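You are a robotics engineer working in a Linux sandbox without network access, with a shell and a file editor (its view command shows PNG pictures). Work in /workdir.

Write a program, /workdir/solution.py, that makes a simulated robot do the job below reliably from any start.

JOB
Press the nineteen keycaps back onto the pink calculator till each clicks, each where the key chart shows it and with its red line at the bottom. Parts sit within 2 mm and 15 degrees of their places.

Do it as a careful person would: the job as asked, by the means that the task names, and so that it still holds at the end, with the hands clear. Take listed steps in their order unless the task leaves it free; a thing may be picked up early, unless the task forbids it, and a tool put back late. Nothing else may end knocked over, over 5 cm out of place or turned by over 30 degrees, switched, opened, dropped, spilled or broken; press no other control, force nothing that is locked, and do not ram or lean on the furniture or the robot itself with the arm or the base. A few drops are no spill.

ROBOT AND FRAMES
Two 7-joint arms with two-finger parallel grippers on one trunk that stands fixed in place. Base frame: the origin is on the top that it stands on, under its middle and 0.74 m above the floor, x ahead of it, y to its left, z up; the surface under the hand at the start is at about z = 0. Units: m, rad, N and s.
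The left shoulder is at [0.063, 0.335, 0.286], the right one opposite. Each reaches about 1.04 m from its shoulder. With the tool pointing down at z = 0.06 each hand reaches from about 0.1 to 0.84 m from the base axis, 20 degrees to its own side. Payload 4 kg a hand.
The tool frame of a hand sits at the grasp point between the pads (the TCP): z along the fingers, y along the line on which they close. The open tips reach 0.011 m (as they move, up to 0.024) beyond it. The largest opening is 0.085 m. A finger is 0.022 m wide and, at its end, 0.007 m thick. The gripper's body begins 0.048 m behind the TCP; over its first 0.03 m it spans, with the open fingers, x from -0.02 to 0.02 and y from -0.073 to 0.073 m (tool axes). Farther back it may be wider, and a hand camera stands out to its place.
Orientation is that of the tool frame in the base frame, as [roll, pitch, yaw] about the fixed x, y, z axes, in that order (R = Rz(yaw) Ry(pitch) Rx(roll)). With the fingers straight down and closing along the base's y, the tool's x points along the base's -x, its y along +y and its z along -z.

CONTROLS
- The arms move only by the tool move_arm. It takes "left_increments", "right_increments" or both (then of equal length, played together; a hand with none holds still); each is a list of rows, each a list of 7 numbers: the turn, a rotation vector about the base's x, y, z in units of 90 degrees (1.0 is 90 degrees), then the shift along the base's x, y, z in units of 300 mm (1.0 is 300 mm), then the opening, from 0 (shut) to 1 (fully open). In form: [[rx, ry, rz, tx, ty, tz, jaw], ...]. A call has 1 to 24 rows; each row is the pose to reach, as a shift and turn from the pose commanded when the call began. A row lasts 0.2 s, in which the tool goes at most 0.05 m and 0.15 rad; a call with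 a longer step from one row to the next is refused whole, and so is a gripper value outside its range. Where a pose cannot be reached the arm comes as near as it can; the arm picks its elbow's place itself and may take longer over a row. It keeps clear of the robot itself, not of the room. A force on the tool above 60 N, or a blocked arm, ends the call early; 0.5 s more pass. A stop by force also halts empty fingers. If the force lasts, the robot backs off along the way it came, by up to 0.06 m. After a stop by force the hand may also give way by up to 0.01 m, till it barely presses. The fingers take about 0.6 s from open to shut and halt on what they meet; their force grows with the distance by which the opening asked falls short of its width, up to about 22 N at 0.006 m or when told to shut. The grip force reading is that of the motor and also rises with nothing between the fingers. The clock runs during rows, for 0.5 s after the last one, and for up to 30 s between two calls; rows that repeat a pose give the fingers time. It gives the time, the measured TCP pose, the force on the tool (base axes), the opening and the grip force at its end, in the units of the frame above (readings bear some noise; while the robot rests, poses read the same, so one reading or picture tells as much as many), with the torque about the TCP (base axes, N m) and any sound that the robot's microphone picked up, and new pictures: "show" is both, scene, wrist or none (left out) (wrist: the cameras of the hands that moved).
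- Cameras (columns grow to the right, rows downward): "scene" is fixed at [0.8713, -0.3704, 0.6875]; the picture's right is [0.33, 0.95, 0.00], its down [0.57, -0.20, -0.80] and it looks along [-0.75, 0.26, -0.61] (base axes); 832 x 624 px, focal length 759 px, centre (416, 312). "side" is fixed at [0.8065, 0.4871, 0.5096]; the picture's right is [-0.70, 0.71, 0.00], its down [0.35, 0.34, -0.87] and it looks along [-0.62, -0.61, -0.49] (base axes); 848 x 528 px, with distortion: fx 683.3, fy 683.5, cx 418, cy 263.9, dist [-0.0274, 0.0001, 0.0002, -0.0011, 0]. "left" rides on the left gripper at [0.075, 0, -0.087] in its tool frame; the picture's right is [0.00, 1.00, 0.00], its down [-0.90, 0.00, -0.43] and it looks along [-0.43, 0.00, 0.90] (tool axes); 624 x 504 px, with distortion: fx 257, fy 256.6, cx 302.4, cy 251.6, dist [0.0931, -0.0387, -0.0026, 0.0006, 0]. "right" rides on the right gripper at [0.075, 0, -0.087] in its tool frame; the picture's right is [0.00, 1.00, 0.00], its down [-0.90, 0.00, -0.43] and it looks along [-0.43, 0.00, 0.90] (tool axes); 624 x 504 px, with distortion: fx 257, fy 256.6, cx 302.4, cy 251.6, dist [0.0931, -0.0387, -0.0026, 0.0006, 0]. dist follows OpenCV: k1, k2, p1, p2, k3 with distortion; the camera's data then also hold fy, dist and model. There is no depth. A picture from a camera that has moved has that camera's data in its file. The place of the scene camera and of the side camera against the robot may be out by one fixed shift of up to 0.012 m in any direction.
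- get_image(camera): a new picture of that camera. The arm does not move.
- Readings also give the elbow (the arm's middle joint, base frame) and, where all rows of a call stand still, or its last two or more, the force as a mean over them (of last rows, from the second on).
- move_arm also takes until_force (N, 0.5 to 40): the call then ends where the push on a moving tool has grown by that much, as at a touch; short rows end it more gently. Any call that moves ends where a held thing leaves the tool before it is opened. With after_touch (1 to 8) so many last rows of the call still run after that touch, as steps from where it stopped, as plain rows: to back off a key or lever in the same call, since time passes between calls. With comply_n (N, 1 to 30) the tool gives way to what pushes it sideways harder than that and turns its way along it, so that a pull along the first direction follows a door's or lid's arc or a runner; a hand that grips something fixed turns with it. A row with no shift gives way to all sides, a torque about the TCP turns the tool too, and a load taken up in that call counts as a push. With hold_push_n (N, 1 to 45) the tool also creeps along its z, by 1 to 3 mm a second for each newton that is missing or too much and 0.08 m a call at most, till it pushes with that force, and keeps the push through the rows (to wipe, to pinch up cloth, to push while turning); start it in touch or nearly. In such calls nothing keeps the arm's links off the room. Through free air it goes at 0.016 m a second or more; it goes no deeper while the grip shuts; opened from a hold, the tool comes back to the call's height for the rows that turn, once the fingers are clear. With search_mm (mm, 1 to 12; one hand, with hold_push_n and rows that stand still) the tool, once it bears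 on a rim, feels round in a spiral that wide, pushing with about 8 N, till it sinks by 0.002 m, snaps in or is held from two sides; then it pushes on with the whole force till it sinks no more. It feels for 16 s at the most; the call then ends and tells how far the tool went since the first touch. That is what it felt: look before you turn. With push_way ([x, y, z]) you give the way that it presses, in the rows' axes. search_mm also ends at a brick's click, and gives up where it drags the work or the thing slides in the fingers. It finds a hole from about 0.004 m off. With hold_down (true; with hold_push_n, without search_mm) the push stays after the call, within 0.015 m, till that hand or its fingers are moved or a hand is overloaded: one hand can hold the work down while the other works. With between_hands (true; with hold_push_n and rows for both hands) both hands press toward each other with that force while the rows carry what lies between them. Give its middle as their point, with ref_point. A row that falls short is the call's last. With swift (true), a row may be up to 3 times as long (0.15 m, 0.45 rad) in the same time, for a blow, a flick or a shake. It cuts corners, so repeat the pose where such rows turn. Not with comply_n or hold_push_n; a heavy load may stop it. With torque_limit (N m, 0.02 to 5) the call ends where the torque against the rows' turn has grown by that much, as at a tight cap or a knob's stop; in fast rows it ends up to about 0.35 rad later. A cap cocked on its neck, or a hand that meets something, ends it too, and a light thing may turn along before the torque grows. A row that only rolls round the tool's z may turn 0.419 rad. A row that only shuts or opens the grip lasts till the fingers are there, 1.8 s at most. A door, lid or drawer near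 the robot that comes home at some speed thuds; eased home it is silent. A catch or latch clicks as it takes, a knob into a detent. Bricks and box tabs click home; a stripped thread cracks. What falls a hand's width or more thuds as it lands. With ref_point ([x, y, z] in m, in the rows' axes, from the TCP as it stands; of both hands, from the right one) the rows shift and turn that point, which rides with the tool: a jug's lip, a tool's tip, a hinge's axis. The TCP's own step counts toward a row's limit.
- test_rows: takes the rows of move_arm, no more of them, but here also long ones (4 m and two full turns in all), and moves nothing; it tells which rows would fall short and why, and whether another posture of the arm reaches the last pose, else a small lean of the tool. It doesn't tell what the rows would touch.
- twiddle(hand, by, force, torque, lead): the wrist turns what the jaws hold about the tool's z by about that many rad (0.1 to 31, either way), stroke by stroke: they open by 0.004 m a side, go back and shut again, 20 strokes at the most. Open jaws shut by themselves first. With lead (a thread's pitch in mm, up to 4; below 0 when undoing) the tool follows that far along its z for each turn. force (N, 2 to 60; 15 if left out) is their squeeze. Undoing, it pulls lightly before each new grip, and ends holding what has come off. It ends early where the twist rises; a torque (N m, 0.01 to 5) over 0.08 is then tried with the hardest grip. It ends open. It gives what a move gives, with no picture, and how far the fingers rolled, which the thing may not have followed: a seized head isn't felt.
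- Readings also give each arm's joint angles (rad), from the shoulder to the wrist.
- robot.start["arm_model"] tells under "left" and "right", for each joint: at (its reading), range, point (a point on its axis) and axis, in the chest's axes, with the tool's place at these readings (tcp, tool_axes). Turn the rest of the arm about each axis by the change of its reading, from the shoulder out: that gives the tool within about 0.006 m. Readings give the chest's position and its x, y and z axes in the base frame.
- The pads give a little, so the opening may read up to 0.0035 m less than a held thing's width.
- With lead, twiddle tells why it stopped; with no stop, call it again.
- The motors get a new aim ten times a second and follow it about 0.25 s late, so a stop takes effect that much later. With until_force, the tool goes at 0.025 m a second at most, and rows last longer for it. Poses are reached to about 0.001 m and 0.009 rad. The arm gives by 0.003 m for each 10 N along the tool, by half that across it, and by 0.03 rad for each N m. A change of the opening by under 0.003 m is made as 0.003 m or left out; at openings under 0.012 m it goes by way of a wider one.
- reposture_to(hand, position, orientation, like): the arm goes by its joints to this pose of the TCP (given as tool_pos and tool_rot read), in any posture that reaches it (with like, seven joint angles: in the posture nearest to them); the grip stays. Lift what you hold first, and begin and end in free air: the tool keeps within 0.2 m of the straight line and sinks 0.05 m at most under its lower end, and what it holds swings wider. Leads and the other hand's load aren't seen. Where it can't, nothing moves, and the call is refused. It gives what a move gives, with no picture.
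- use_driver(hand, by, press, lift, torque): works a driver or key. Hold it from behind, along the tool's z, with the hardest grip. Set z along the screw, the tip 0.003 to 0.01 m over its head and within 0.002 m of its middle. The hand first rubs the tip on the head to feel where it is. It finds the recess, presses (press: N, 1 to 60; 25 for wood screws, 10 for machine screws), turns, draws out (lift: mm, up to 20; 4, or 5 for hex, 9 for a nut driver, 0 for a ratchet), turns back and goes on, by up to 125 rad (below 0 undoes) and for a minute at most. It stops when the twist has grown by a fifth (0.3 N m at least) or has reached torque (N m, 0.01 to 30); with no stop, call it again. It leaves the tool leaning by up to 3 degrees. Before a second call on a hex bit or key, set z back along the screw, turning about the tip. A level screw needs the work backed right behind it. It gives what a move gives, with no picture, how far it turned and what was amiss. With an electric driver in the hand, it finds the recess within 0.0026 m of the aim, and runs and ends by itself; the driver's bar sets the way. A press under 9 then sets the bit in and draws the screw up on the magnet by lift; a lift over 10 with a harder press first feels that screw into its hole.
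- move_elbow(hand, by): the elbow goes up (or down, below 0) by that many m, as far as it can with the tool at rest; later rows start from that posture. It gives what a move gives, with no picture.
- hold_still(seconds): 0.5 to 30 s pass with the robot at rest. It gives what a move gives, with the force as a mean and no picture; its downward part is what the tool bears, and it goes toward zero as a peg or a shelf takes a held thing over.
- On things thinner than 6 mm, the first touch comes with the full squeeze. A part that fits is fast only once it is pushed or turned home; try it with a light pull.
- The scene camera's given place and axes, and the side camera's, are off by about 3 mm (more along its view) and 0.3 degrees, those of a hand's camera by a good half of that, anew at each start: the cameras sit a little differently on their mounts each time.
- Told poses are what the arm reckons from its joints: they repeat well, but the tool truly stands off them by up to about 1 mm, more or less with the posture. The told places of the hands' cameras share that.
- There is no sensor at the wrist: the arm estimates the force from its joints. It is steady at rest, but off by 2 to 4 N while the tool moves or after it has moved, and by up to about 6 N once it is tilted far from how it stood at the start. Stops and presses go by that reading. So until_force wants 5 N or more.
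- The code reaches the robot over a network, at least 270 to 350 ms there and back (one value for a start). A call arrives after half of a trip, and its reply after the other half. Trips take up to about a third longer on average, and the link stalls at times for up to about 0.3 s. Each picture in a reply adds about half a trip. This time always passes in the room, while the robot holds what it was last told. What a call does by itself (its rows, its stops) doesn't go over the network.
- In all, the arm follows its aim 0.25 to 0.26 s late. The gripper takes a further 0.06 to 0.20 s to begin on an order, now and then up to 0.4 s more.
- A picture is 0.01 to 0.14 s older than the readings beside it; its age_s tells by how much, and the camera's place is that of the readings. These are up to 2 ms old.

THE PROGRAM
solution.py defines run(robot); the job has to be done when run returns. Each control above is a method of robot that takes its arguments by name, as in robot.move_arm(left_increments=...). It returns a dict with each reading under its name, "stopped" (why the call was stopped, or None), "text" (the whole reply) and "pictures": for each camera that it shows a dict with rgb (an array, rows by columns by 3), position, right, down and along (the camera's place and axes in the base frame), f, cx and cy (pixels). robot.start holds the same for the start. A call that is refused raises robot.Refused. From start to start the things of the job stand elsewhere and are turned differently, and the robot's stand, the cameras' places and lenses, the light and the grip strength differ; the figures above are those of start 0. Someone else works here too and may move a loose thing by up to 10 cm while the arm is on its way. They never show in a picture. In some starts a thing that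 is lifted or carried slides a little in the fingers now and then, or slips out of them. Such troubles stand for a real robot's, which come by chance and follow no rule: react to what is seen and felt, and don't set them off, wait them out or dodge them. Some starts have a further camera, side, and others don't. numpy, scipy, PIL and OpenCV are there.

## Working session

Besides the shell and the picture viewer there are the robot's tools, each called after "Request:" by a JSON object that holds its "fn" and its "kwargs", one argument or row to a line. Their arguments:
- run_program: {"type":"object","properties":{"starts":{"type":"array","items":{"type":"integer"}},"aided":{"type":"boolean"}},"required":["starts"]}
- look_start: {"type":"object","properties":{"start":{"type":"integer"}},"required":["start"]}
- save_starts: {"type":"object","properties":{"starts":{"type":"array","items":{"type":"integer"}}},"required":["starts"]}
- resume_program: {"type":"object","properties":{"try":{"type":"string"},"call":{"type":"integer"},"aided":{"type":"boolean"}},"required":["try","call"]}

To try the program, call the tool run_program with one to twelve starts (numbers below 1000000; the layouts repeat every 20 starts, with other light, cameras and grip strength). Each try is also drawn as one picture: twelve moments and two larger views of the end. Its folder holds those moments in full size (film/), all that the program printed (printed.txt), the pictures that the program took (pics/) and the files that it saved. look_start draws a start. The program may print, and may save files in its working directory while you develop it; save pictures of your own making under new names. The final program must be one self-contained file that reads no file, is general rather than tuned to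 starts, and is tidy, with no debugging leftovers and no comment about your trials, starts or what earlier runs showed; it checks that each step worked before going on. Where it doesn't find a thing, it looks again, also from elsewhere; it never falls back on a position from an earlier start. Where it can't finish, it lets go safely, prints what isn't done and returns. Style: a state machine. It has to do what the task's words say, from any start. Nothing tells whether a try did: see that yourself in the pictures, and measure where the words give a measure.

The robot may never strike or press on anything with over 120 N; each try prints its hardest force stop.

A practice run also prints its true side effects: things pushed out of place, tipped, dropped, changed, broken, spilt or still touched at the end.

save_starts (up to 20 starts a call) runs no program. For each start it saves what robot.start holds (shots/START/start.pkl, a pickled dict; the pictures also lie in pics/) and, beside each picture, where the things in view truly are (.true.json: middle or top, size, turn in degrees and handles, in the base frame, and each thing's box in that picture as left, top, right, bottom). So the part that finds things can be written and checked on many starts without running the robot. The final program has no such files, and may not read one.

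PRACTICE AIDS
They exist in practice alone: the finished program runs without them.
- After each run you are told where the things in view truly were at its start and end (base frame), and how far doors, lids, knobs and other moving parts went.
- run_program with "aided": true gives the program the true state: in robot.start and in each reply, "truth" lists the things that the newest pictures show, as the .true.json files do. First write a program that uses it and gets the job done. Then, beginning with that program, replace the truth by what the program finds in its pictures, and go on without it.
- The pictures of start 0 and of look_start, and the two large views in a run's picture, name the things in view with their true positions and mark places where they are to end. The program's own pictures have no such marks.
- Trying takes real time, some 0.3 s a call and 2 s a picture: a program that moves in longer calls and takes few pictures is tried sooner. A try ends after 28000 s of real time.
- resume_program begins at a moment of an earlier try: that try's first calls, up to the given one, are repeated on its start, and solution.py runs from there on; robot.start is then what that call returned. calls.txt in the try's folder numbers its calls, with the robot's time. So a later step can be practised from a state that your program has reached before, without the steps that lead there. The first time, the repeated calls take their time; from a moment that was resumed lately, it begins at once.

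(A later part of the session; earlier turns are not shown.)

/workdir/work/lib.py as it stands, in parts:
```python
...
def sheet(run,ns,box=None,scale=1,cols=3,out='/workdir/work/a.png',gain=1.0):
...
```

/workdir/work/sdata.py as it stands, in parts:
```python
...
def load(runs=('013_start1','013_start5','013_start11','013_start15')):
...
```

```bash
cd /workdir && cat src/30_board.py
```

```text
# ---------------------------------------------------------------------------------------------
# The keyboard
# ---------------------------------------------------------------------------------------------

KEY_OFFSETS = KEY_PITCH * np.array([((ROWS - 1) / 2 - row, (COLS - 1) / 2 - col, 0.0)
                                    for row in range(ROWS) for col in range(COLS)])


@dataclass
class Board:
    """The keyboard: the middle of its keys, and the way towards its display."""
    middle: np.ndarray
    yaw: float

    def keys(self, z):
        return at_height(self.middle, z) + KEY_OFFSETS @ spin(self.yaw).T

    def outline(self, z, margin):
        corners = [(along, across, z) for along in (BOARD_FRONT - margin, BOARD_BACK + margin)
                   for across in (-BOARD_SIDE - margin, BOARD_SIDE + margin)]
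        return self.middle + corners @ spin(self.yaw).T

    def covers(self, points, margin=0.0):
        along, across, _ = np.moveaxis((points - self.middle) @ spin(self.yaw), -1, 0)
        return (BOARD_FRONT - margin < along) & (along < BOARD_BACK + margin) & (np.abs(across) < BOARD_SIDE + margin)

    def bears(self, cap, key):
        """Whether the cap is that of the key and sits on its stem the right way round."""
        return cap.could_be(key) and gap(cap.place, self.keys(0.0)[key]) < 0.002 and abs(wrap(cap.yaw - self.yaw)) < 0.22


@dataclass
class Sighting:
    """The keyboard as one picture shows it."""
    board: Board
    stems: dict                 # key -> pixel of its bare stem
    caps: dict                  # key -> the cap that sits at its place


def find_pink(view):
    """The middle of the largest pink patch on the table, if it is large enough for the calculator."""
    step = 0.003
    grid = view.level_grid(0.015, step, 0.45)
    colours = view.colours(grid)
    red, yellow = tints(colours)
    seen = view.shows(grid)
    ground = seen & (colours[..., 1] > np.percentile(colours[..., 1][seen], 60))
    pink = (seen & (red - np.median(red[ground]) > 0.17) & (yellow - np.median(yellow[ground]) < 0.0)
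            & (colours[..., 0] > 0.55 * np.median(colours[..., 0][ground])))
    pink = cv2.morphologyEx(pink.astype(np.uint8), cv2.MORPH_OPEN, np.ones((2, 2), np.uint8))
    pink = cv2.morphologyEx(pink, cv2.MORPH_CLOSE, np.ones((9, 9), np.uint8))
    count, labels, stats, _ = cv2.connectedComponentsWithStats(pink)
    if count < 2 or stats[1:, 4].max() * step ** 2 < 0.003:
        return None
    return grid[labels == 1 + stats[1:, 4].argmax()].mean(0)


def find_stems(view):
    """Pixels of the blue stems that stand whole and alone on their dark housings."""
    rgb = cv2.GaussianBlur(view.rgb, (0, 0), 0.5)
    white = np.percentile(rgb[:int(view.finger_row)].reshape(-1, 3), 90, axis=0)
    blue = rgb[..., 2] / white[2] - rgb[..., 0] / white[0]
    count, labels, stats, _ = cv2.connectedComponentsWithStats((blue > 0.13).astype(np.uint8))
    stems = []
    for i in range(1, count):
        left, top, width, height, area = stats[i]
        if area < 9 or min(left, top) < 2 or left + width > blue.shape[1] - 2 or top + height > blue.shape[0] - 2:
            continue
        box = np.s_[top - 1:top + height + 1, left - 1:left + width + 1]
        peak = blue[box].max()
        weight = np.clip(blue[box] / peak * 5 - 1, 0, 1) * cv2.dilate((labels[box] == i).astype(np.uint8), None)
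        v, u = np.mgrid[box]
        pixel = np.array([(weight * u).sum(), (weight * v).sum()]) / weight.sum()
        place = view.on_level(pixel, STEM_Z)[0]
        steps = view.pixels(place + np.array([[1e-3, 0, 0], [0, 1e-3, 0], [0, 0, 1e-3]])) - pixel
        outline = 25 * sum(abs(np.linalg.det(steps[list(pair)])) for pair in ((0, 1), (0, 2), (1, 2)))
        if peak > 0.2 and 0.62 < weight.sum() / outline < 1.7 and view.detail(place) > 550 and view.shows(place):
            stems.append(pixel)
    return np.array(stems).reshape(-1, 2)


def fit_board(guess, stems, caps):
    """Moves a guess onto the stems and caps near its keys; returns it with what it matched."""
    board, at_stem, at_cap = guess, {}, {}
    for tolerance in (0.011, 0.006, 0.003, 0.0018):
        keys = board.keys(0.0)[:, :2]
        at_stem = {int(d.argmin()): i for i, stem in enumerate(stems)
                   if (d := np.linalg.norm(keys - stem[:2], axis=1)).min() < tolerance}
        at_cap = {cap.key: i for i, cap in enumerate(caps) if gap(keys[cap.key], cap.place) < tolerance}
        if len(at_stem) + len(at_cap) < 3:
            return None
        seen = np.array([stems[i][:2] for i in at_stem.values()] + [caps[i].place[:2] for i in at_cap.values()])
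        model = KEY_OFFSETS[[*at_stem, *at_cap], :2]
        weight = 1 / (1 + (np.linalg.norm(seen - keys[[*at_stem, *at_cap]], axis=1) / (0.25 * tolerance)) ** 2)
        weight /= weight.sum()
        a, b = (model - weight @ model) @ [1, 1j], (seen - weight @ seen) @ [1, 1j]
        yaw = float(np.angle(weight @ (b * a.conj())))
        board = Board(at_height(weight @ seen - spin(yaw)[:2, :2] @ (weight @ model), 0.0), yaw)
    return board, at_stem, at_cap


def find_board(view, chart, guess=None):
    """The keyboard from its bare stems and the caps on it; None unless the picture settles it."""
    pixels = find_stems(view)
    stems = view.on_level(pixels, STEM_Z) if len(pixels) else []
    caps = [cap for cap in find_caps(view, chart, SEATED_Z, reach=0.22) if view.shows(cap.place)]
    guesses = [] if guess is None else [guess]
    guesses += [Board(cap.place - spin(cap.yaw) @ KEY_OFFSETS[cap.key], cap.yaw) for cap in caps]
    fits = [fit for fit in (fit_board(g, stems, caps) for g in guesses) if fit]
    if not fits:
        return None
    board, at_stem, at_cap = max(fits, key=lambda fit: len(fit[1]) + 1.5 * len(fit[2]))
    keys = board.keys(SEATED_Z)
    on_keys = {key: cap for key in range(len(keys)) for cap in caps if gap(cap.place, keys[key]) < 0.006}
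    unseen = {key for key in np.flatnonzero(view.shows(keys, 25)) if key not in at_stem and key not in on_keys}
    astray = [s for s in stems if board.covers(s, 0.03) and min(gap(s, key) for key in keys) > 0.006]
    if len(at_stem) + len(at_cap) < 5 or astray or len(unseen) > (3 if at_cap else 0):
        return None
    return Sighting(board, {key: pixels[i] for key, i in at_stem.items()}, on_keys)


def calibrate(views, sightings):
    """The error of a hand camera's mount, from pictures of the keyboard at different turns of the wrist."""
    marks = []
    for view, sighting in zip(views, sightings):
        caps = {key: cap for key, cap in sighting.caps.items() if cap.key == key}
        marks.append((list(sighting.stems) + list(caps), [STEM_Z] * len(sighting.stems) + [SEATED_Z] * len(caps),
                      np.array([*sighting.stems.values(), *(view.pixels(cap.place) for cap in caps.values())])))

    def misses(x):
        keys, result = Board(x[:2], x[2]).keys(0.0), [x[3:6] / 0.005, x[6:] / 0.008]
        for view, (index, heights, pixels) in zip(views, marks):
            view.remount(x[3:])
            result.append((view.pixels(keys[index] + np.outer(heights, UP)) - pixels).ravel())
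        return np.concatenate(result)

    first = sightings[0].board
    fit = least_squares(misses, [*first.middle[:2], first.yaw, *np.zeros(6)], loss="soft_l1", f_scale=0.5, x_scale=1e-3)
    return fit.x[3:] if np.median(np.abs(fit.fun)) < 0.5 and np.abs(fit.x[3:6]).max() < 0.007 else None


# ---------------------------------------------------------------------------------------------
# What stands on the table
# ---------------------------------------------------------------------------------------------

def find_standing(views):
    """Points above the table that the first picture has in common with the others (a plane sweep)."""
    first = views[0]
    size = (first.rgb.shape[1], int(first.finger_row))

    def lens(view):
        return np.array([[view.focal[0], 0, view.centre[0]], [0, view.focal[1], view.centre[1]], [0, 0, 1]])

    def texture(view):
        log = np.log(cv2.GaussianBlur(view.rgb, (0, 0), 0.7) + 25)
        fine = cv2.undistort(log - cv2.GaussianBlur(log, (0, 0), 5), lens(view), view.dist)[:size[1]]
        return np.ascontiguousarray(fine)

    images = [texture(view) for view in views]
    back = first.axes.T @ np.linalg.inv(lens(first))
    drops = 1 / np.linspace(1 / 1.2, 1 / 0.11, 90)
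    costs = np.zeros((len(drops), size[1], size[0]), np.float32)
    for cost, drop in zip(costs, drops):
        for view, image in zip(views[1:], images[1:]):
            warp = lens(view) @ view.axes @ (np.eye(3) - np.outer(first.position - view.position, UP) / drop) @ back
            moved = cv2.warpPerspective(image, warp, size, flags=cv2.INTER_LINEAR | cv2.WARP_INVERSE_MAP)
            cost += cv2.blur(cv2.absdiff(moved, images[0]).sum(-1), (7, 7)) / (len(views) - 1)
    best, lowest = costs.argmin(0), costs.min(0)
    costs[np.abs(np.arange(len(drops), dtype=np.int16)[:, None, None] - best.astype(np.int16)) <= 3] = np.inf
    contrast = cv2.blur(np.abs(images[0]).sum(-1), (7, 7))
    sure = (lowest < 0.72 * costs.min(0)) & (lowest < 0.55 * contrast) & (np.abs(images[0]).sum(-1) > 0.15)
    v, u = np.nonzero(sure)
    rays = np.c_[u, v, np.ones(len(u))] @ back.T
    points = first.position - rays * (drops[best[v, u]] / rays[:, 2])[:, None]
    points = points[(points[:, 2] > 0.022) & (np.linalg.norm(points - first.position, axis=1) < 0.45)]
    points = points[cKDTree(points).query_ball_point(points, 0.007, return_length=True) >= 20]
    points = np.unique(np.round(points / 0.004), axis=0) * 0.004
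    floating = (points[:, 2] > 0.07) & (cKDTree(points).query_ball_point(points, 0.03, return_length=True) < 25)
    return points[~floating]
```

```bash
cd /workdir/work && python3 -c "
from lib import *
sheet('017_start23',[145,146,147,197,198,199],(170,120,470,380),1.6,3)
"
```

```text
(no output)
```

View /workdir/work/a.png

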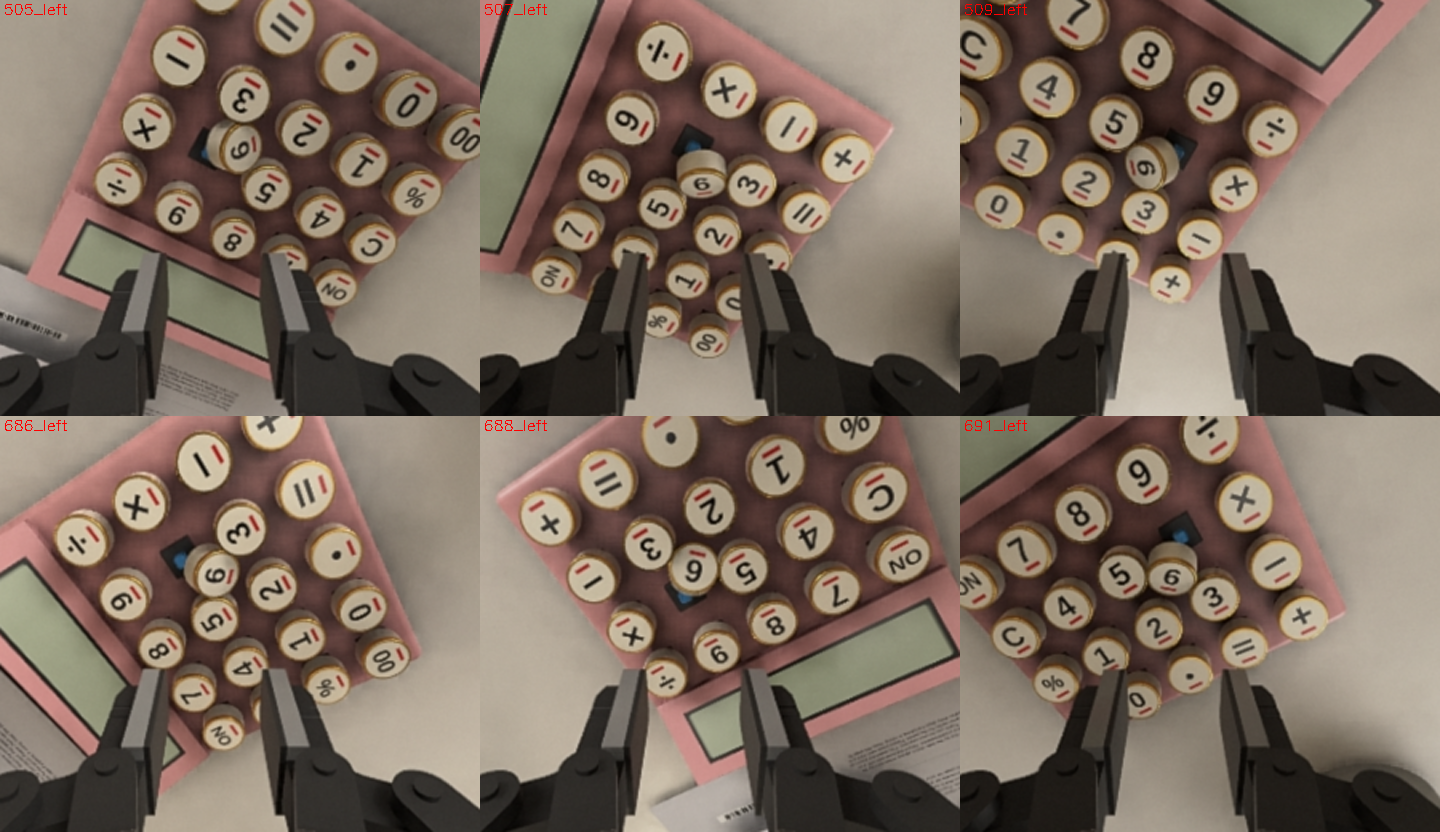

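```bash
cd /workdir; ls runs/017_start23 runs | head -30; grep -n " 769\.\| 1152\.\| 76[0-9]\." runs/017_start23/calls.txt | cut -c1-150 | head; ls work
```

```text
runs:
002_start0
003_start0
004_start2
005_start0
006_start11
006_start15
006_start5
007_start0
008_start0
009_start0
010_start1
010_start2
010_start3
010_start4
011_start0
011_start2
012_start3
013_start1
013_start11
013_start15
013_start5
014_start11
014_start15
014_start5
014_start6
015_start11
015_start6
015_start7
015_start8
453:453 760.8 s test_rows
454:454 764.3 s move_arm
455:455 765.9 s test_rows
456:456 769.4 s move_arm
630:630 1152.0 s move_arm
a.png
b.png
base.py
c11.png
c15.png
cands.pkl
debug.py
ed.py
exp1.py
exp2.py
exp3.py
exp4.py
exp5.py
f0.png
f11.png
f15.png
f5.png
geo.py
lib.py
m0.png
m1.png
m2.png
m3.png
m4.png
mkdata.py
mont.py
mont2.py
o.png
o1.txt
o3.txt
odd.py
odd2.py
out.pkl
sdata.py
sol.py
solution_016.py
solution_017.py
t1.py
t10.py
t11.py
t12.py
t2.py
t20.py
t21.py
t22.py
t23.py
t24.py
t25.py
t26.py
t27.py
t28.py
t29.py
t3.py
t30.py
t31.py
t32.py
t33.py
t34.py
t35.py
t36.py
t37.py
t38.py
t39.py
t4.py
t40.py
t41.py
t42.py
t5.py
t6.py
t7.py
t8.py
t9.py
truth.pkl
x.pkl
```

```bash
cd /workdir && grep -n "dropped\|strays\|shut 0" runs/017_start34/debug.txt | cut -c1-170 | head -24; grep -n "get_ready\|park" src/70_job.py | head
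```

```text
360: 692.5 r dropped | #142 [166.   59.3  47.5] tw5.75 q7 1.51 ln-0.01 op0.0 key 16 S 1 18 stopped in row 20 (right hand): the held thing left the tool; the commanded pos
362: 705.3 r strays 3 [([172.0, 58.0, 27.0], [0.61, -0.05, 0.79], 1.28)] | #145 [144.3  46.6  75. ] tw2.31 q7 -1.41 ln0.00 op30.0 key 16 S 1 18   
366: 716.9 r shut 0.0 | #146 [171.7  59.   36.1] tw1.85 q7 -1.80 ln-0.00 op0.0 key None R 1 18   
369: 730.4 r strays 3 [([172.0, 56.0, 27.0], [0.51, -0.22, 0.83], 1.3)] | #149 [196.5  58.   75. ] tw5.04 q7 0.93 ln0.00 op30.0 key None R 1 18   
373: 741.8 r shut 0.0 | #150 [170.   56.4  35.3] tw4.46 q7 0.32 ln0.00 op0.0 key None R 1 18   
376: 756.0 r strays 3 [([175.0, 65.0, 26.0], [0.36, 0.51, 0.78], 1.18)] | #153 [149.9  68.5  74.8] tw1.26 q7 -2.22 ln-0.00 op30.0 key None R 1 18   
380: 768.6 r shut 0.0 | #154 [173.2  65.7  34.5] tw2.89 q7 -0.99 ln0.00 op0.0 key None R 1 18   
383: 785.0 r strays 3 [([176.0, 66.0, 25.0], [0.49, 0.28, 0.83], 1.13)] | #157 [196.4  52.5  75.1] tw4.52 q7 0.45 ln0.00 op30.0 key None R 1 18   
387: 798.8 r shut 0.0 | #158 [175.1  66.7  34.3] tw2.37 q7 -1.39 ln-0.00 op0.0 key None R 1 18   
390: 816.0 r strays 3 [([176.0, 67.0, 25.0], [0.44, 0.26, 0.86], 1.09)] | #161 [188.2  44.8  75.5] tw3.99 q7 -0.02 ln0.00 op30.0 key None R 1 18   
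394: 830.8 r shut 0.0 | #162 [172.3  65.9  34.3] tw5.51 q7 1.29 ln-0.00 op0.0 key None R 1 18   
397: 845.1 r strays 3 [([177.0, 68.0, 26.0], [0.46, 0.25, 0.85], 1.11)] | #165 [154.5  54.5  74.9] tw2.33 q7 -1.40 ln-0.00 op30.0 key None R 1 18   
401: 856.8 r shut 0.0 | #166 [176.3  68.3  33.9] tw2.11 q7 -1.59 ln-0.00 op0.0 key None R 1 18   
404: 873.7 r strays 3 [([177.0, 70.0, 25.0], [0.44, 0.19, 0.88], 1.15)] | #169 [182.9  43.2  74.9] tw3.72 q7 -0.26 ln-0.00 op30.0 key None R 1 18   
408: 887.9 r shut 0.0 | #170 [176.2  70.8  34.1] tw2.37 q7 -1.39 ln-0.00 op0.0 key None R 1 18   
411: 905.0 r strays 3 [([177.0, 70.0, 24.0], [0.46, 0.18, 0.87], 1.07)] | #173 [189.1  48.7  75.5] tw3.99 q7 -0.02 ln0.00 op30.0 key None R 1 18   
415: 918.9 r shut 0.0 | #174 [176.1  71.   34.1] tw5.25 q7 1.07 ln0.00 op0.0 key None R 1 18   
418: 933.6 r strays 3 [([177.0, 71.0, 25.0], [0.46, 0.25, 0.85], 1.15)] | #177 [152.2  64.6  75.1] tw2.06 q7 -1.60 ln0.00 op30.0 key None R 1 18   
422: 945.8 r shut 0.0 | #178 [176.4  72.1  34.1] tw2.37 q7 -1.40 ln0.00 op0.0 key None R 1 18   
425: 962.3 r strays 3 [([177.0, 71.0, 26.0], [0.43, 0.24, 0.87], 1.11)] | #181 [189.4  50.   75.1] tw3.99 q7 -0.02 ln-0.00 op30.0 key None R 1 18   
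429: 977.0 r shut 0.0 | #182 [173.   69.6  34.1] tw2.37 q7 -1.40 ln-0.00 op0.0 key None R 1 18   
432: 994.1 r strays 3 [([178.0, 72.0, 25.0], [0.44, 0.24, 0.87], 1.07)] | #185 [189.4  49.9  75. ] tw3.99 q7 -0.03 ln0.00 op30.0 key None R 1 18   
436:1008.2 r shut 0.0 | #186 [172.9  71.4  34. ] tw5.24 q7 1.06 ln0.00 op0.0 key None R 1 18   
439:1022.6 r strays 3 [([177.0, 73.0, 25.0], [0.46, 0.21, 0.86], 1.1)] | #189 [153.5  66.3  75.2] tw2.06 q7 -1.60 ln-0.00 op30.0 key None R 1 18   
18:        self.parked, self.calibrated = set(), set()
29:        state = self.get_ready
47:    def park(self, arm):
51:                self.parked.add(arm)
60:            self.parked.add(arm)
68:            if other is not arm and other not in self.parked:
69:                self.park(other)
78:        self.parked.discard(arm)
112:    def get_ready(self):
188:                    self.park(arm)
```

```bash
cd /workdir && cat src/20_vision.py | sed -n 1,330p
```

```text
# ---------------------------------------------------------------------------------------------
# Pictures
# ---------------------------------------------------------------------------------------------

class View:
    """One picture of a hand camera; mount corrects the camera's told place and axes."""

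    def __init__(self, picture, mount=np.zeros(6)):
        self.picture = picture
        self.rgb = np.asarray(picture["rgb"], np.float32)
        self.focal = np.array([picture["f"], picture.get("fy", picture["f"])], float)
        self.centre = np.array([picture["cx"], picture["cy"]], float)
        self.dist = np.array(picture.get("dist", np.zeros(5)), float)
        self.finger_row = self.centre[1] + 0.12 * self.focal[1]
        self.remount(mount)

    def remount(self, mount):
        axes = np.array([self.picture[k] for k in ("right", "down", "along")], float)
        self.position = np.array(self.picture["position"], float) + mount[:3] @ axes
        self.axes = Rotation.from_rotvec(mount[3:]).as_matrix() @ axes

    def pixels(self, points):
        local = (np.asarray(points) - self.position) @ self.axes.T
        depth = np.maximum(local[..., 2], 1e-3)
        x, y = local[..., 0] / depth, local[..., 1] / depth
        k1, k2, p1, p2, k3 = self.dist
        r2 = np.minimum(x * x + y * y, 2.6)
        radial = 1 + r2 * (k1 + r2 * (k2 + r2 * k3))
        u = x * radial + 2 * p1 * x * y + p2 * (r2 + 2 * x * x)
        v = y * radial + 2 * p2 * x * y + p1 * (r2 + 2 * y * y)
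        return np.stack([u, v], -1) * self.focal + self.centre

    def rays(self, pixels):
        flat = (np.asarray(pixels, float).reshape(-1, 1, 2) - self.centre) / self.focal
        flat = cv2.undistortPointsIter(flat, np.eye(3), self.dist, None, None, (3, 20, 1e-8))
        return np.c_[flat.reshape(-1, 2), np.ones(len(flat))] @ self.axes

    def on_level(self, pixels, z):
        rays = self.rays(pixels)
        return self.position + rays * ((z - self.position[2]) / np.minimum(rays[:, 2:], -0.05))

    def colours(self, points):
        """The colours at a two-dimensional array of points."""
        uv = self.pixels(points).astype(np.float32)
        return cv2.remap(self.rgb, uv[..., 0], uv[..., 1], cv2.INTER_CUBIC,
                         borderMode=cv2.BORDER_REPLICATE).clip(0, 255)

    def shows(self, points, border=0.0):
        """Whether the points lie in the picture, clear of fingers that are at most half open."""
        uv = self.pixels(points)
        aside, below = np.moveaxis((uv - self.centre) / self.focal, -1, 0)
        fingers = np.interp(np.abs(aside) - border / self.focal[0], [0.29, 0.44, 1.2], [0.05, 0.28, 0.7])
        return ((uv[..., 0] > border) & (uv[..., 0] < self.rgb.shape[1] - 1 - border)
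                & (uv[..., 1] > border) & (below < fingers - border / self.focal[1]))

    def detail(self, point):
        """Pixels a metre on a level surface at the point, along its most shortened direction."""
        uv = self.pixels(point + np.array([[0, 0, 0], [1e-3, 0, 0], [0, 1e-3, 0]]))
        return float(np.linalg.svd((uv[1:] - uv[0]) / 1e-3, compute_uv=False)[1])

    def level_grid(self, z, step, reach=0.33):
        """A grid of points on a level plane, covering the near part of the picture."""
        height, width = self.rgb.shape[:2]
        outline = self.on_level([(u, v) for u in (0, width / 2, width) for v in (0, 0.8 * height)], z)
        low = np.maximum(outline.min(0), self.position - reach)
        high = np.minimum(outline.max(0), self.position + reach)
        x, y = np.meshgrid(np.arange(low[0], high[0], step), np.arange(low[1], high[1], step), indexing="ij")
        return np.stack([x, y, np.full_like(x, z)], -1)


def tints(rgb):
    """Redness and yellowness; a colour cast only shifts them."""
    log = np.log(rgb + 15.0)
    return log[..., 0] - log[..., 1], log[..., 1] - log[..., 2]


def disc(size):
    return cv2.getStructuringElement(cv2.MORPH_ELLIPSE, (size, size))


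def peaks(score, size, floor):
    """Indices of the local maxima above a floor, strongest first."""
    found = np.argwhere((score >= cv2.dilate(score, np.ones((size, size), np.uint8))) & (score > floor))
    return found[np.argsort(-score[found[:, 0], found[:, 1]])]


def ring_kernel(step, ring, beside):
    """A filter that gives the mean over one band of radii less the mean over others."""
    n = int(max(high for _, high in [ring, *beside]) / step) + 1
    r = np.hypot(*np.mgrid[-n:n + 1, -n:n + 1]) * step

    def band(low, high):
        weight = np.clip((r - low) / step + 0.5, 0, 1) * np.clip((high - r) / step + 0.5, 0, 1)
        return weight / weight.sum()
    return (band(*ring) - sum(band(*b) for b in beside) / len(beside)).astype(np.float32)


# ---------------------------------------------------------------------------------------------
# The faces of the caps, and the chart that shows them
# ---------------------------------------------------------------------------------------------

FACE_STEP = 0.0003
FACE_UP, FACE_LEFT = np.mgrid[30:-31:-1, 30:-31:-1] * FACE_STEP
FACE_DISC = np.hypot(FACE_UP, FACE_LEFT) < 0.0075


def face_points(middle, up, left):
    return middle + FACE_UP[..., None] * up + FACE_LEFT[..., None] * left


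def face_ink(rgb, blur):
    """The dark print and the red print of a face, against the ground colour round them."""
    rgb = cv2.GaussianBlur(rgb, (0, 0), blur / FACE_STEP)
    inside = rgb * (np.hypot(FACE_UP, FACE_LEFT) < 0.0078)[..., None]
    ground = cv2.morphologyEx(np.pad(inside, ((8, 8), (8, 8), (0, 0))), cv2.MORPH_CLOSE, disc(17))[8:-8, 8:-8]
    share = rgb / (ground + 1.0)
    return np.stack([1 - share[..., 0], share[..., 0] - share[..., 1]], -1) * [1.0, 1.3]


def zero_mean(ink):
    inside = ink[FACE_DISC]
    return (inside - inside.mean(0)).ravel()


@dataclass
class Cap:
    """A cap seen face up: the middle of its face, the way its print reads, and which key it is."""
    place: np.ndarray
    yaw: float
    fits: np.ndarray            # likeness to each key of the chart, up to 1
    detail: float
    normal = UP

    @property
    def middle(self):
        return self.place - CAP_HEIGHT / 2 * UP

    @property
    def key(self):
        return int(self.fits.argmax())

    @property
    def fit(self):
        return float(self.fits.max())

    @property
    def sure(self):
        return self.detail > 950 and self.fit > 0.9 and self.fit - np.sort(self.fits)[-2] > 0.02

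    def could_be(self, key):
        return self.fits[key] > max(0.8, self.fit - 0.025)


class Chart:
    """The key chart: where it stands, and the face that belongs at each place of the keyboard."""

    def __init__(self, view, origin, axes, cells):
        self.origin, self.axes = origin, axes       # axes: up the sheet, to its left, out of it
        self.whole = len(cells) == KEYS
        self.detail = view.detail(origin)
        self.banks = {}
        self.faces = []
        if self.whole:
            up, left = axes[0] * CHART_SCALE, axes[1] * CHART_SCALE
            self.faces = [view.colours(face_points(line + LINE_DROP * up, up, left)) for line in cells]

    def bank(self, detail):
        """For each key, its face at this sharpness and how it changes with a shift or a turn."""
        level = int(np.clip(round(4e3 / detail), 1, 6))
        if level not in self.banks:
            bases = []
            for face in self.faces:
                ink = face_ink(face, 0.00025 + 0.00012 * level)
                d_up, d_left = (-g / FACE_STEP for g in np.gradient(ink, axis=(0, 1)))
                d_turn = d_left * FACE_UP[..., None] - d_up * FACE_LEFT[..., None]
                bases.append(np.stack([zero_mean(a) for a in (ink, -d_up, -d_left, -d_turn)], 1))
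            bases = np.array(bases)
            self.banks[level] = bases, np.linalg.pinv(bases)
        return self.banks[level]

    def read(self, view, place, yaw):
        """Fits the faces of the chart to a level cap near this place and turn."""
        place, detail = np.array(place, float), view.detail(place)
        bases, inverses = self.bank(detail)
        for _ in range(7):
            up, left = heading(yaw), heading(yaw + np.pi / 2)
            ink = zero_mean(face_ink(view.colours(face_points(place, up, left)), 0.0003))
            weights = inverses @ ink
            fits = np.linalg.norm(np.einsum("knj,kj->kn", bases, weights), axis=1) / (np.linalg.norm(ink) + 1e-9)
            fits[weights[:, 0] <= 0.1] = 0.0
            gain, *move = weights[fits.argmax()]
            move = np.clip(np.array(move) / max(gain, 0.1), [-8e-4, -8e-4, -0.15], [8e-4, 8e-4, 0.15])
            place, yaw = place + move[0] * up + move[1] * left, wrap(yaw + move[2])
            if np.hypot(move[0], move[1]) < 3e-5 and abs(move[2]) < 0.005:
                break
        return Cap(place, yaw, fits, detail)


def find_red_lines(view, z):
    """Middles and directions of short red lines, as if they lay on a level plane."""
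    step = 0.0007
    grid = view.level_grid(z, step)
    red, yellow = tints(cv2.GaussianBlur(view.colours(grid), (0, 0), 0.8))
    red = cv2.morphologyEx(red - 0.5 * np.maximum(yellow - np.median(yellow), 0), cv2.MORPH_TOPHAT,
                           np.ones((13, 13), np.uint8))
    strong = (red > 0.1) & (red > 0.45 * cv2.dilate(red, np.ones((9, 9), np.uint8)))
    count, labels, stats, _ = cv2.connectedComponentsWithStats(strong.astype(np.uint8))
    lines = []
    for i in range(1, count):
        left, top, width, height, area = stats[i]
        if not 20 < area < 160:
            continue
        box = np.s_[top:top + height, left:left + width]
        points, weights = grid[box][labels[box] == i], red[box][labels[box] == i]
        middle = weights @ points / weights.sum()
        spread, directions = np.linalg.eigh(np.cov(points[:, :2].T))
        if spread[1] > 3 * spread[0] and 0.0018 < np.sqrt(spread[1]) < 0.0045 and view.shows(middle, 6):
            lines.append((middle, np.append(directions[:, 1], 0.0)))
    return lines


def grow_lattice(points, seed, along):
    """The points that form a lattice of about the chart's pitch with the seed, by (row, column)."""
    cells = {(0, 0): seed}
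    for cell, way in (((0, 1), along), ((1, 0), np.cross(along, UP))):
        offsets = points - points[seed]
        misses = np.linalg.norm(offsets - CHART_PITCH * way, axis=1)
        if misses.min() > 0.35 * CHART_PITCH:
            return cells
        cells[cell] = int(misses.argmin())
    while True:
        known = np.array([(*cell, 1) for cell in cells], float)
        found = {}
        for cell in {(r + a, c + b) for r, c in cells for a, b in ((0, 1), (1, 0), (0, -1), (-1, 0))} - set(cells):
            near = 1 / (0.5 + np.linalg.norm(known[:, :2] - cell, axis=1))[:, None] ** 2
            model = np.linalg.lstsq(known * near, points[list(cells.values())] * near, rcond=None)[0]
            misses = np.linalg.norm(points - np.array([*cell, 1]) @ model, axis=1)
            if misses.min() < 0.17 * CHART_PITCH and misses.argmin() not in cells.values():
                found[cell] = int(misses.argmin())
        if not found:
            return cells
        cells.update(found)


def find_chart(view):
    """The chart from the lattice of its red lines; it may be seen only in part."""
    lines = find_red_lines(view, 0.025)
    points = np.array([middle for middle, _ in lines])
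    cells = max((grow_lattice(points, i, along) for i, (_, along) in enumerate(lines)), key=len, default={})
    index = np.array(list(cells), float).reshape(-1, 2)
    if len(cells) < 8 or np.ptp(index, axis=0).min() < 1:
        return None
    index -= (index.max(0) + index.min(0)) / 2
    sheet = np.c_[-index * CHART_PITCH, np.zeros(len(index))]
    seen = view.pixels(points[list(cells.values())])
    start = np.linalg.lstsq(np.c_[sheet[:, :2], np.ones(len(sheet))], points[list(cells.values())], rcond=None)[0]
    level = spin(np.arctan2(start[0, 1], start[0, 0]))

    def pose(x):
        return x[:3], (Rotation.from_rotvec(x[3:]).as_matrix() @ level).T

    def misses(x):
        origin, axes = pose(x)
        return (view.pixels(origin + sheet @ axes) - seen).ravel()

    fit = min((least_squares(misses, [*start[2], *(tilt * level[:, 1])], x_scale=[0.01] * 3 + [0.2] * 3)
               for tilt in (-0.35, 0.35)), key=lambda result: result.cost)
    origin, axes = pose(fit.x)
    if np.sqrt(np.mean(fit.fun ** 2)) > 1.0 or not -0.02 < origin[2] < 0.1:
        return None
    lines = origin + sheet @ axes
    offsets = np.array([a * axes[0] + b * axes[1] for a in np.arange(4, 13) * 1e-3 for b in np.arange(-4, 5) * 1e-3])
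    if view.colours(lines[:, None] + offsets).mean() > view.colours(lines[:, None] - offsets).mean():
        axes, index = axes * [[-1], [-1], [1]], -index          # the print stands above its red line
    lines = lines[np.lexsort((index[:, 1], index[:, 0]))]
    tops = lines + 2 * LINE_DROP * CHART_SCALE * axes[0]
    whole = tuple(np.ptp(index, axis=0)) == (ROWS - 1, COLS - 1) and view.shows(tops, 6).all()
    return Chart(view, origin, axes, lines if whole else [])


def line_direction(view, place):
    """The turn of a face as its red line tells it, and how plainly the line stands out."""
    angles = np.linspace(-np.pi, np.pi, 72, endpoint=False)
    up = np.stack([np.cos(angles), np.sin(angles), 0 * angles], -1)[:, None]
    across = np.linspace(-0.0025, 0.0025, 5)[None, :, None] * np.cross(UP, up)
    red = np.max([tints(view.colours(place - drop * up + across))[0].mean(1)
                  for drop in LINE_DROP + np.array([-8e-4, 0, 8e-4])], axis=0)
    return angles[red.argmax()], float(red.max() - np.median(red))


def rim_height(view, place):
    """The height of a face, from how large its rim looks."""
    radii = np.arange(0.0075, 0.0135, 0.0001)
    circle = np.array([heading(angle) for angle in np.linspace(0, 2 * np.pi, 48, endpoint=False)])
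    gold = np.median(tints(view.colours(place + radii[:, None, None] * circle))[1], axis=1)
    weight = np.clip(gold - (gold[0] + gold.max()) / 2, 1e-9, None)
    return view.position[2] - (view.position[2] - place[2]) * RIM_RADIUS * weight.sum() / (weight @ radii)


def find_caps(view, chart, z, near=None, reach=0.33):
    """The caps that lie face up with their faces at about this height."""
    step = 0.0007
    if near is None:
        grid = view.level_grid(z, step, reach)
    else:
        span = np.arange(-reach - 0.016, reach + 0.016, step)
        grid = at_height(near, z) + np.stack(np.meshgrid(span, span, [0.0], indexing="ij"), -1)[:, :, 0]
    red, yellow = tints(view.colours(grid))
    rim = ring_kernel(step, (RIM_RADIUS - 7e-4, RIM_RADIUS + 7e-4), [(0.0065, 0.008), (0.0115, 0.013)])
    score = cv2.filter2D(yellow, -1, rim)
    caps = []
    for i, j in peaks(score, 17, 0.03)[:60]:
        place = grid[i, j]
        uv = view.pixels(place)
        if uv.min() < 8 or uv[0] > view.rgb.shape[1] - 8 or view.detail(place) < 550:
            continue
        yaw, plain = line_direction(view, place)
        if plain > 0.06:
            cap = chart.read(view, place, yaw)
            if cap.fit > 0.8 and gap(cap.place, place) < 0.003 and all(gap(cap.place, c.place) > 0.012 for c in caps):
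                caps.append(cap)
    return caps
```

```bash
cd /workdir && ls runs/017_start23 | head; grep mount runs/017_start23/debug.txt runs/017_start34/debug.txt | cut -c1-150; grep -n " 705\.3\| 845\.1\| 1022\.6" runs/017_start34/calls.txt; cat work/t41.py | head -40; python3 -c "
import pickle
s=pickle.load(open('shots/3/start.pkl','rb')); print(list(s))"
```

```text
calls.txt
debug.txt
film
film.png
pics
printed.txt
solution.py
runs/017_start23/debug.txt:  60.9 l mount 3 [-0.2 -1.3 -0.6  0.3  0.7  0.2] | #14 [161.9   3.7  80.1] tw4.95 q7 -1.50 ln0.00 op30.0 key 15 D 19 1   
runs/017_start23/debug.txt: 402.7 r mount 3 [ 0.3 -2.   0.1 -1.4 -1.8 -1.3] | #78 [246.3  -9.5  79.6] tw4.45 q7 0.28 ln0.00 op29.6 key 11 D 11 9   
runs/017_start34/debug.txt:  59.0 l mount 3 [ 1.3  2.2  1.4  2.4 -0.3  0.1] | #14 [163.6 -15.3  79.8] tw5.22 q7 -1.74 ln-0.00 op29.5 key 15 D 19 1   
runs/017_start34/debug.txt: 240.8 r mount 3 [ 0.  -0.1  4.4 -1.5  0.1 -0.1] | #52 [241.9 -11.6  80.2] tw4.43 q7 0.26 ln0.00 op29.5 key 19 D 12 8   
441:441 705.3 s move_arm
508:508 845.1 s move_arm
590:590 1022.6 s move_arm
import sys; sys.path.insert(0,'/workdir/work')
from lib import *
import types
st=pickle.load(open('/workdir/shots/11/start.pkl','rb'))
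robot=types.SimpleNamespace(start=st)
arms=[Arm(robot,n) for n in('right','left')]
T=Table(arms); T.board=Board(np.array([0.25,0.2,0]),0.0)
for b in (-1.2,-0.9,-0.66,-0.45,-0.2,0,0.3,0.66):
  for kind in ('tan','rad','down','up'):
    n={'tan':heading(b+np.pi/2),'rad':heading(b),'down':-UP,'up':UP}[kind]
    r=0.048+(0.0055 if kind=='rad' else 0.01)
    s=Stray(at_height(r*heading(b),half_height(n)),n,1,2); T.strays=[s]
    gs=sorted([g for a in arms for g in relay_grips(T,a,s)],key=lambda g:g[0])
    print(b,kind,len(gs),[(round(float(c),1),g.arm.name,round(float(g.pose.yaw),2),float(g.pose.lean),((g.pose.tip-s.middle)@g.pose.axes*1e3).round(1).tolist()) for c,g in gs[:2]])
['stopped', 'text', 'time', 'left_tool_pos', 'left_tool_rot', 'left_force', 'left_ft_torque', 'left_opening', 'left_grip_force', 'left_joint angles', 'left_elbow', 'right_tool_pos', 'right_tool_rot', 'right_force', 'right_ft_torque', 'right_opening', 'right_grip_force', 'right_joint angles', 'right_elbow', 'chest position', 'chest axes', 'pictures', 'arm_model']
```

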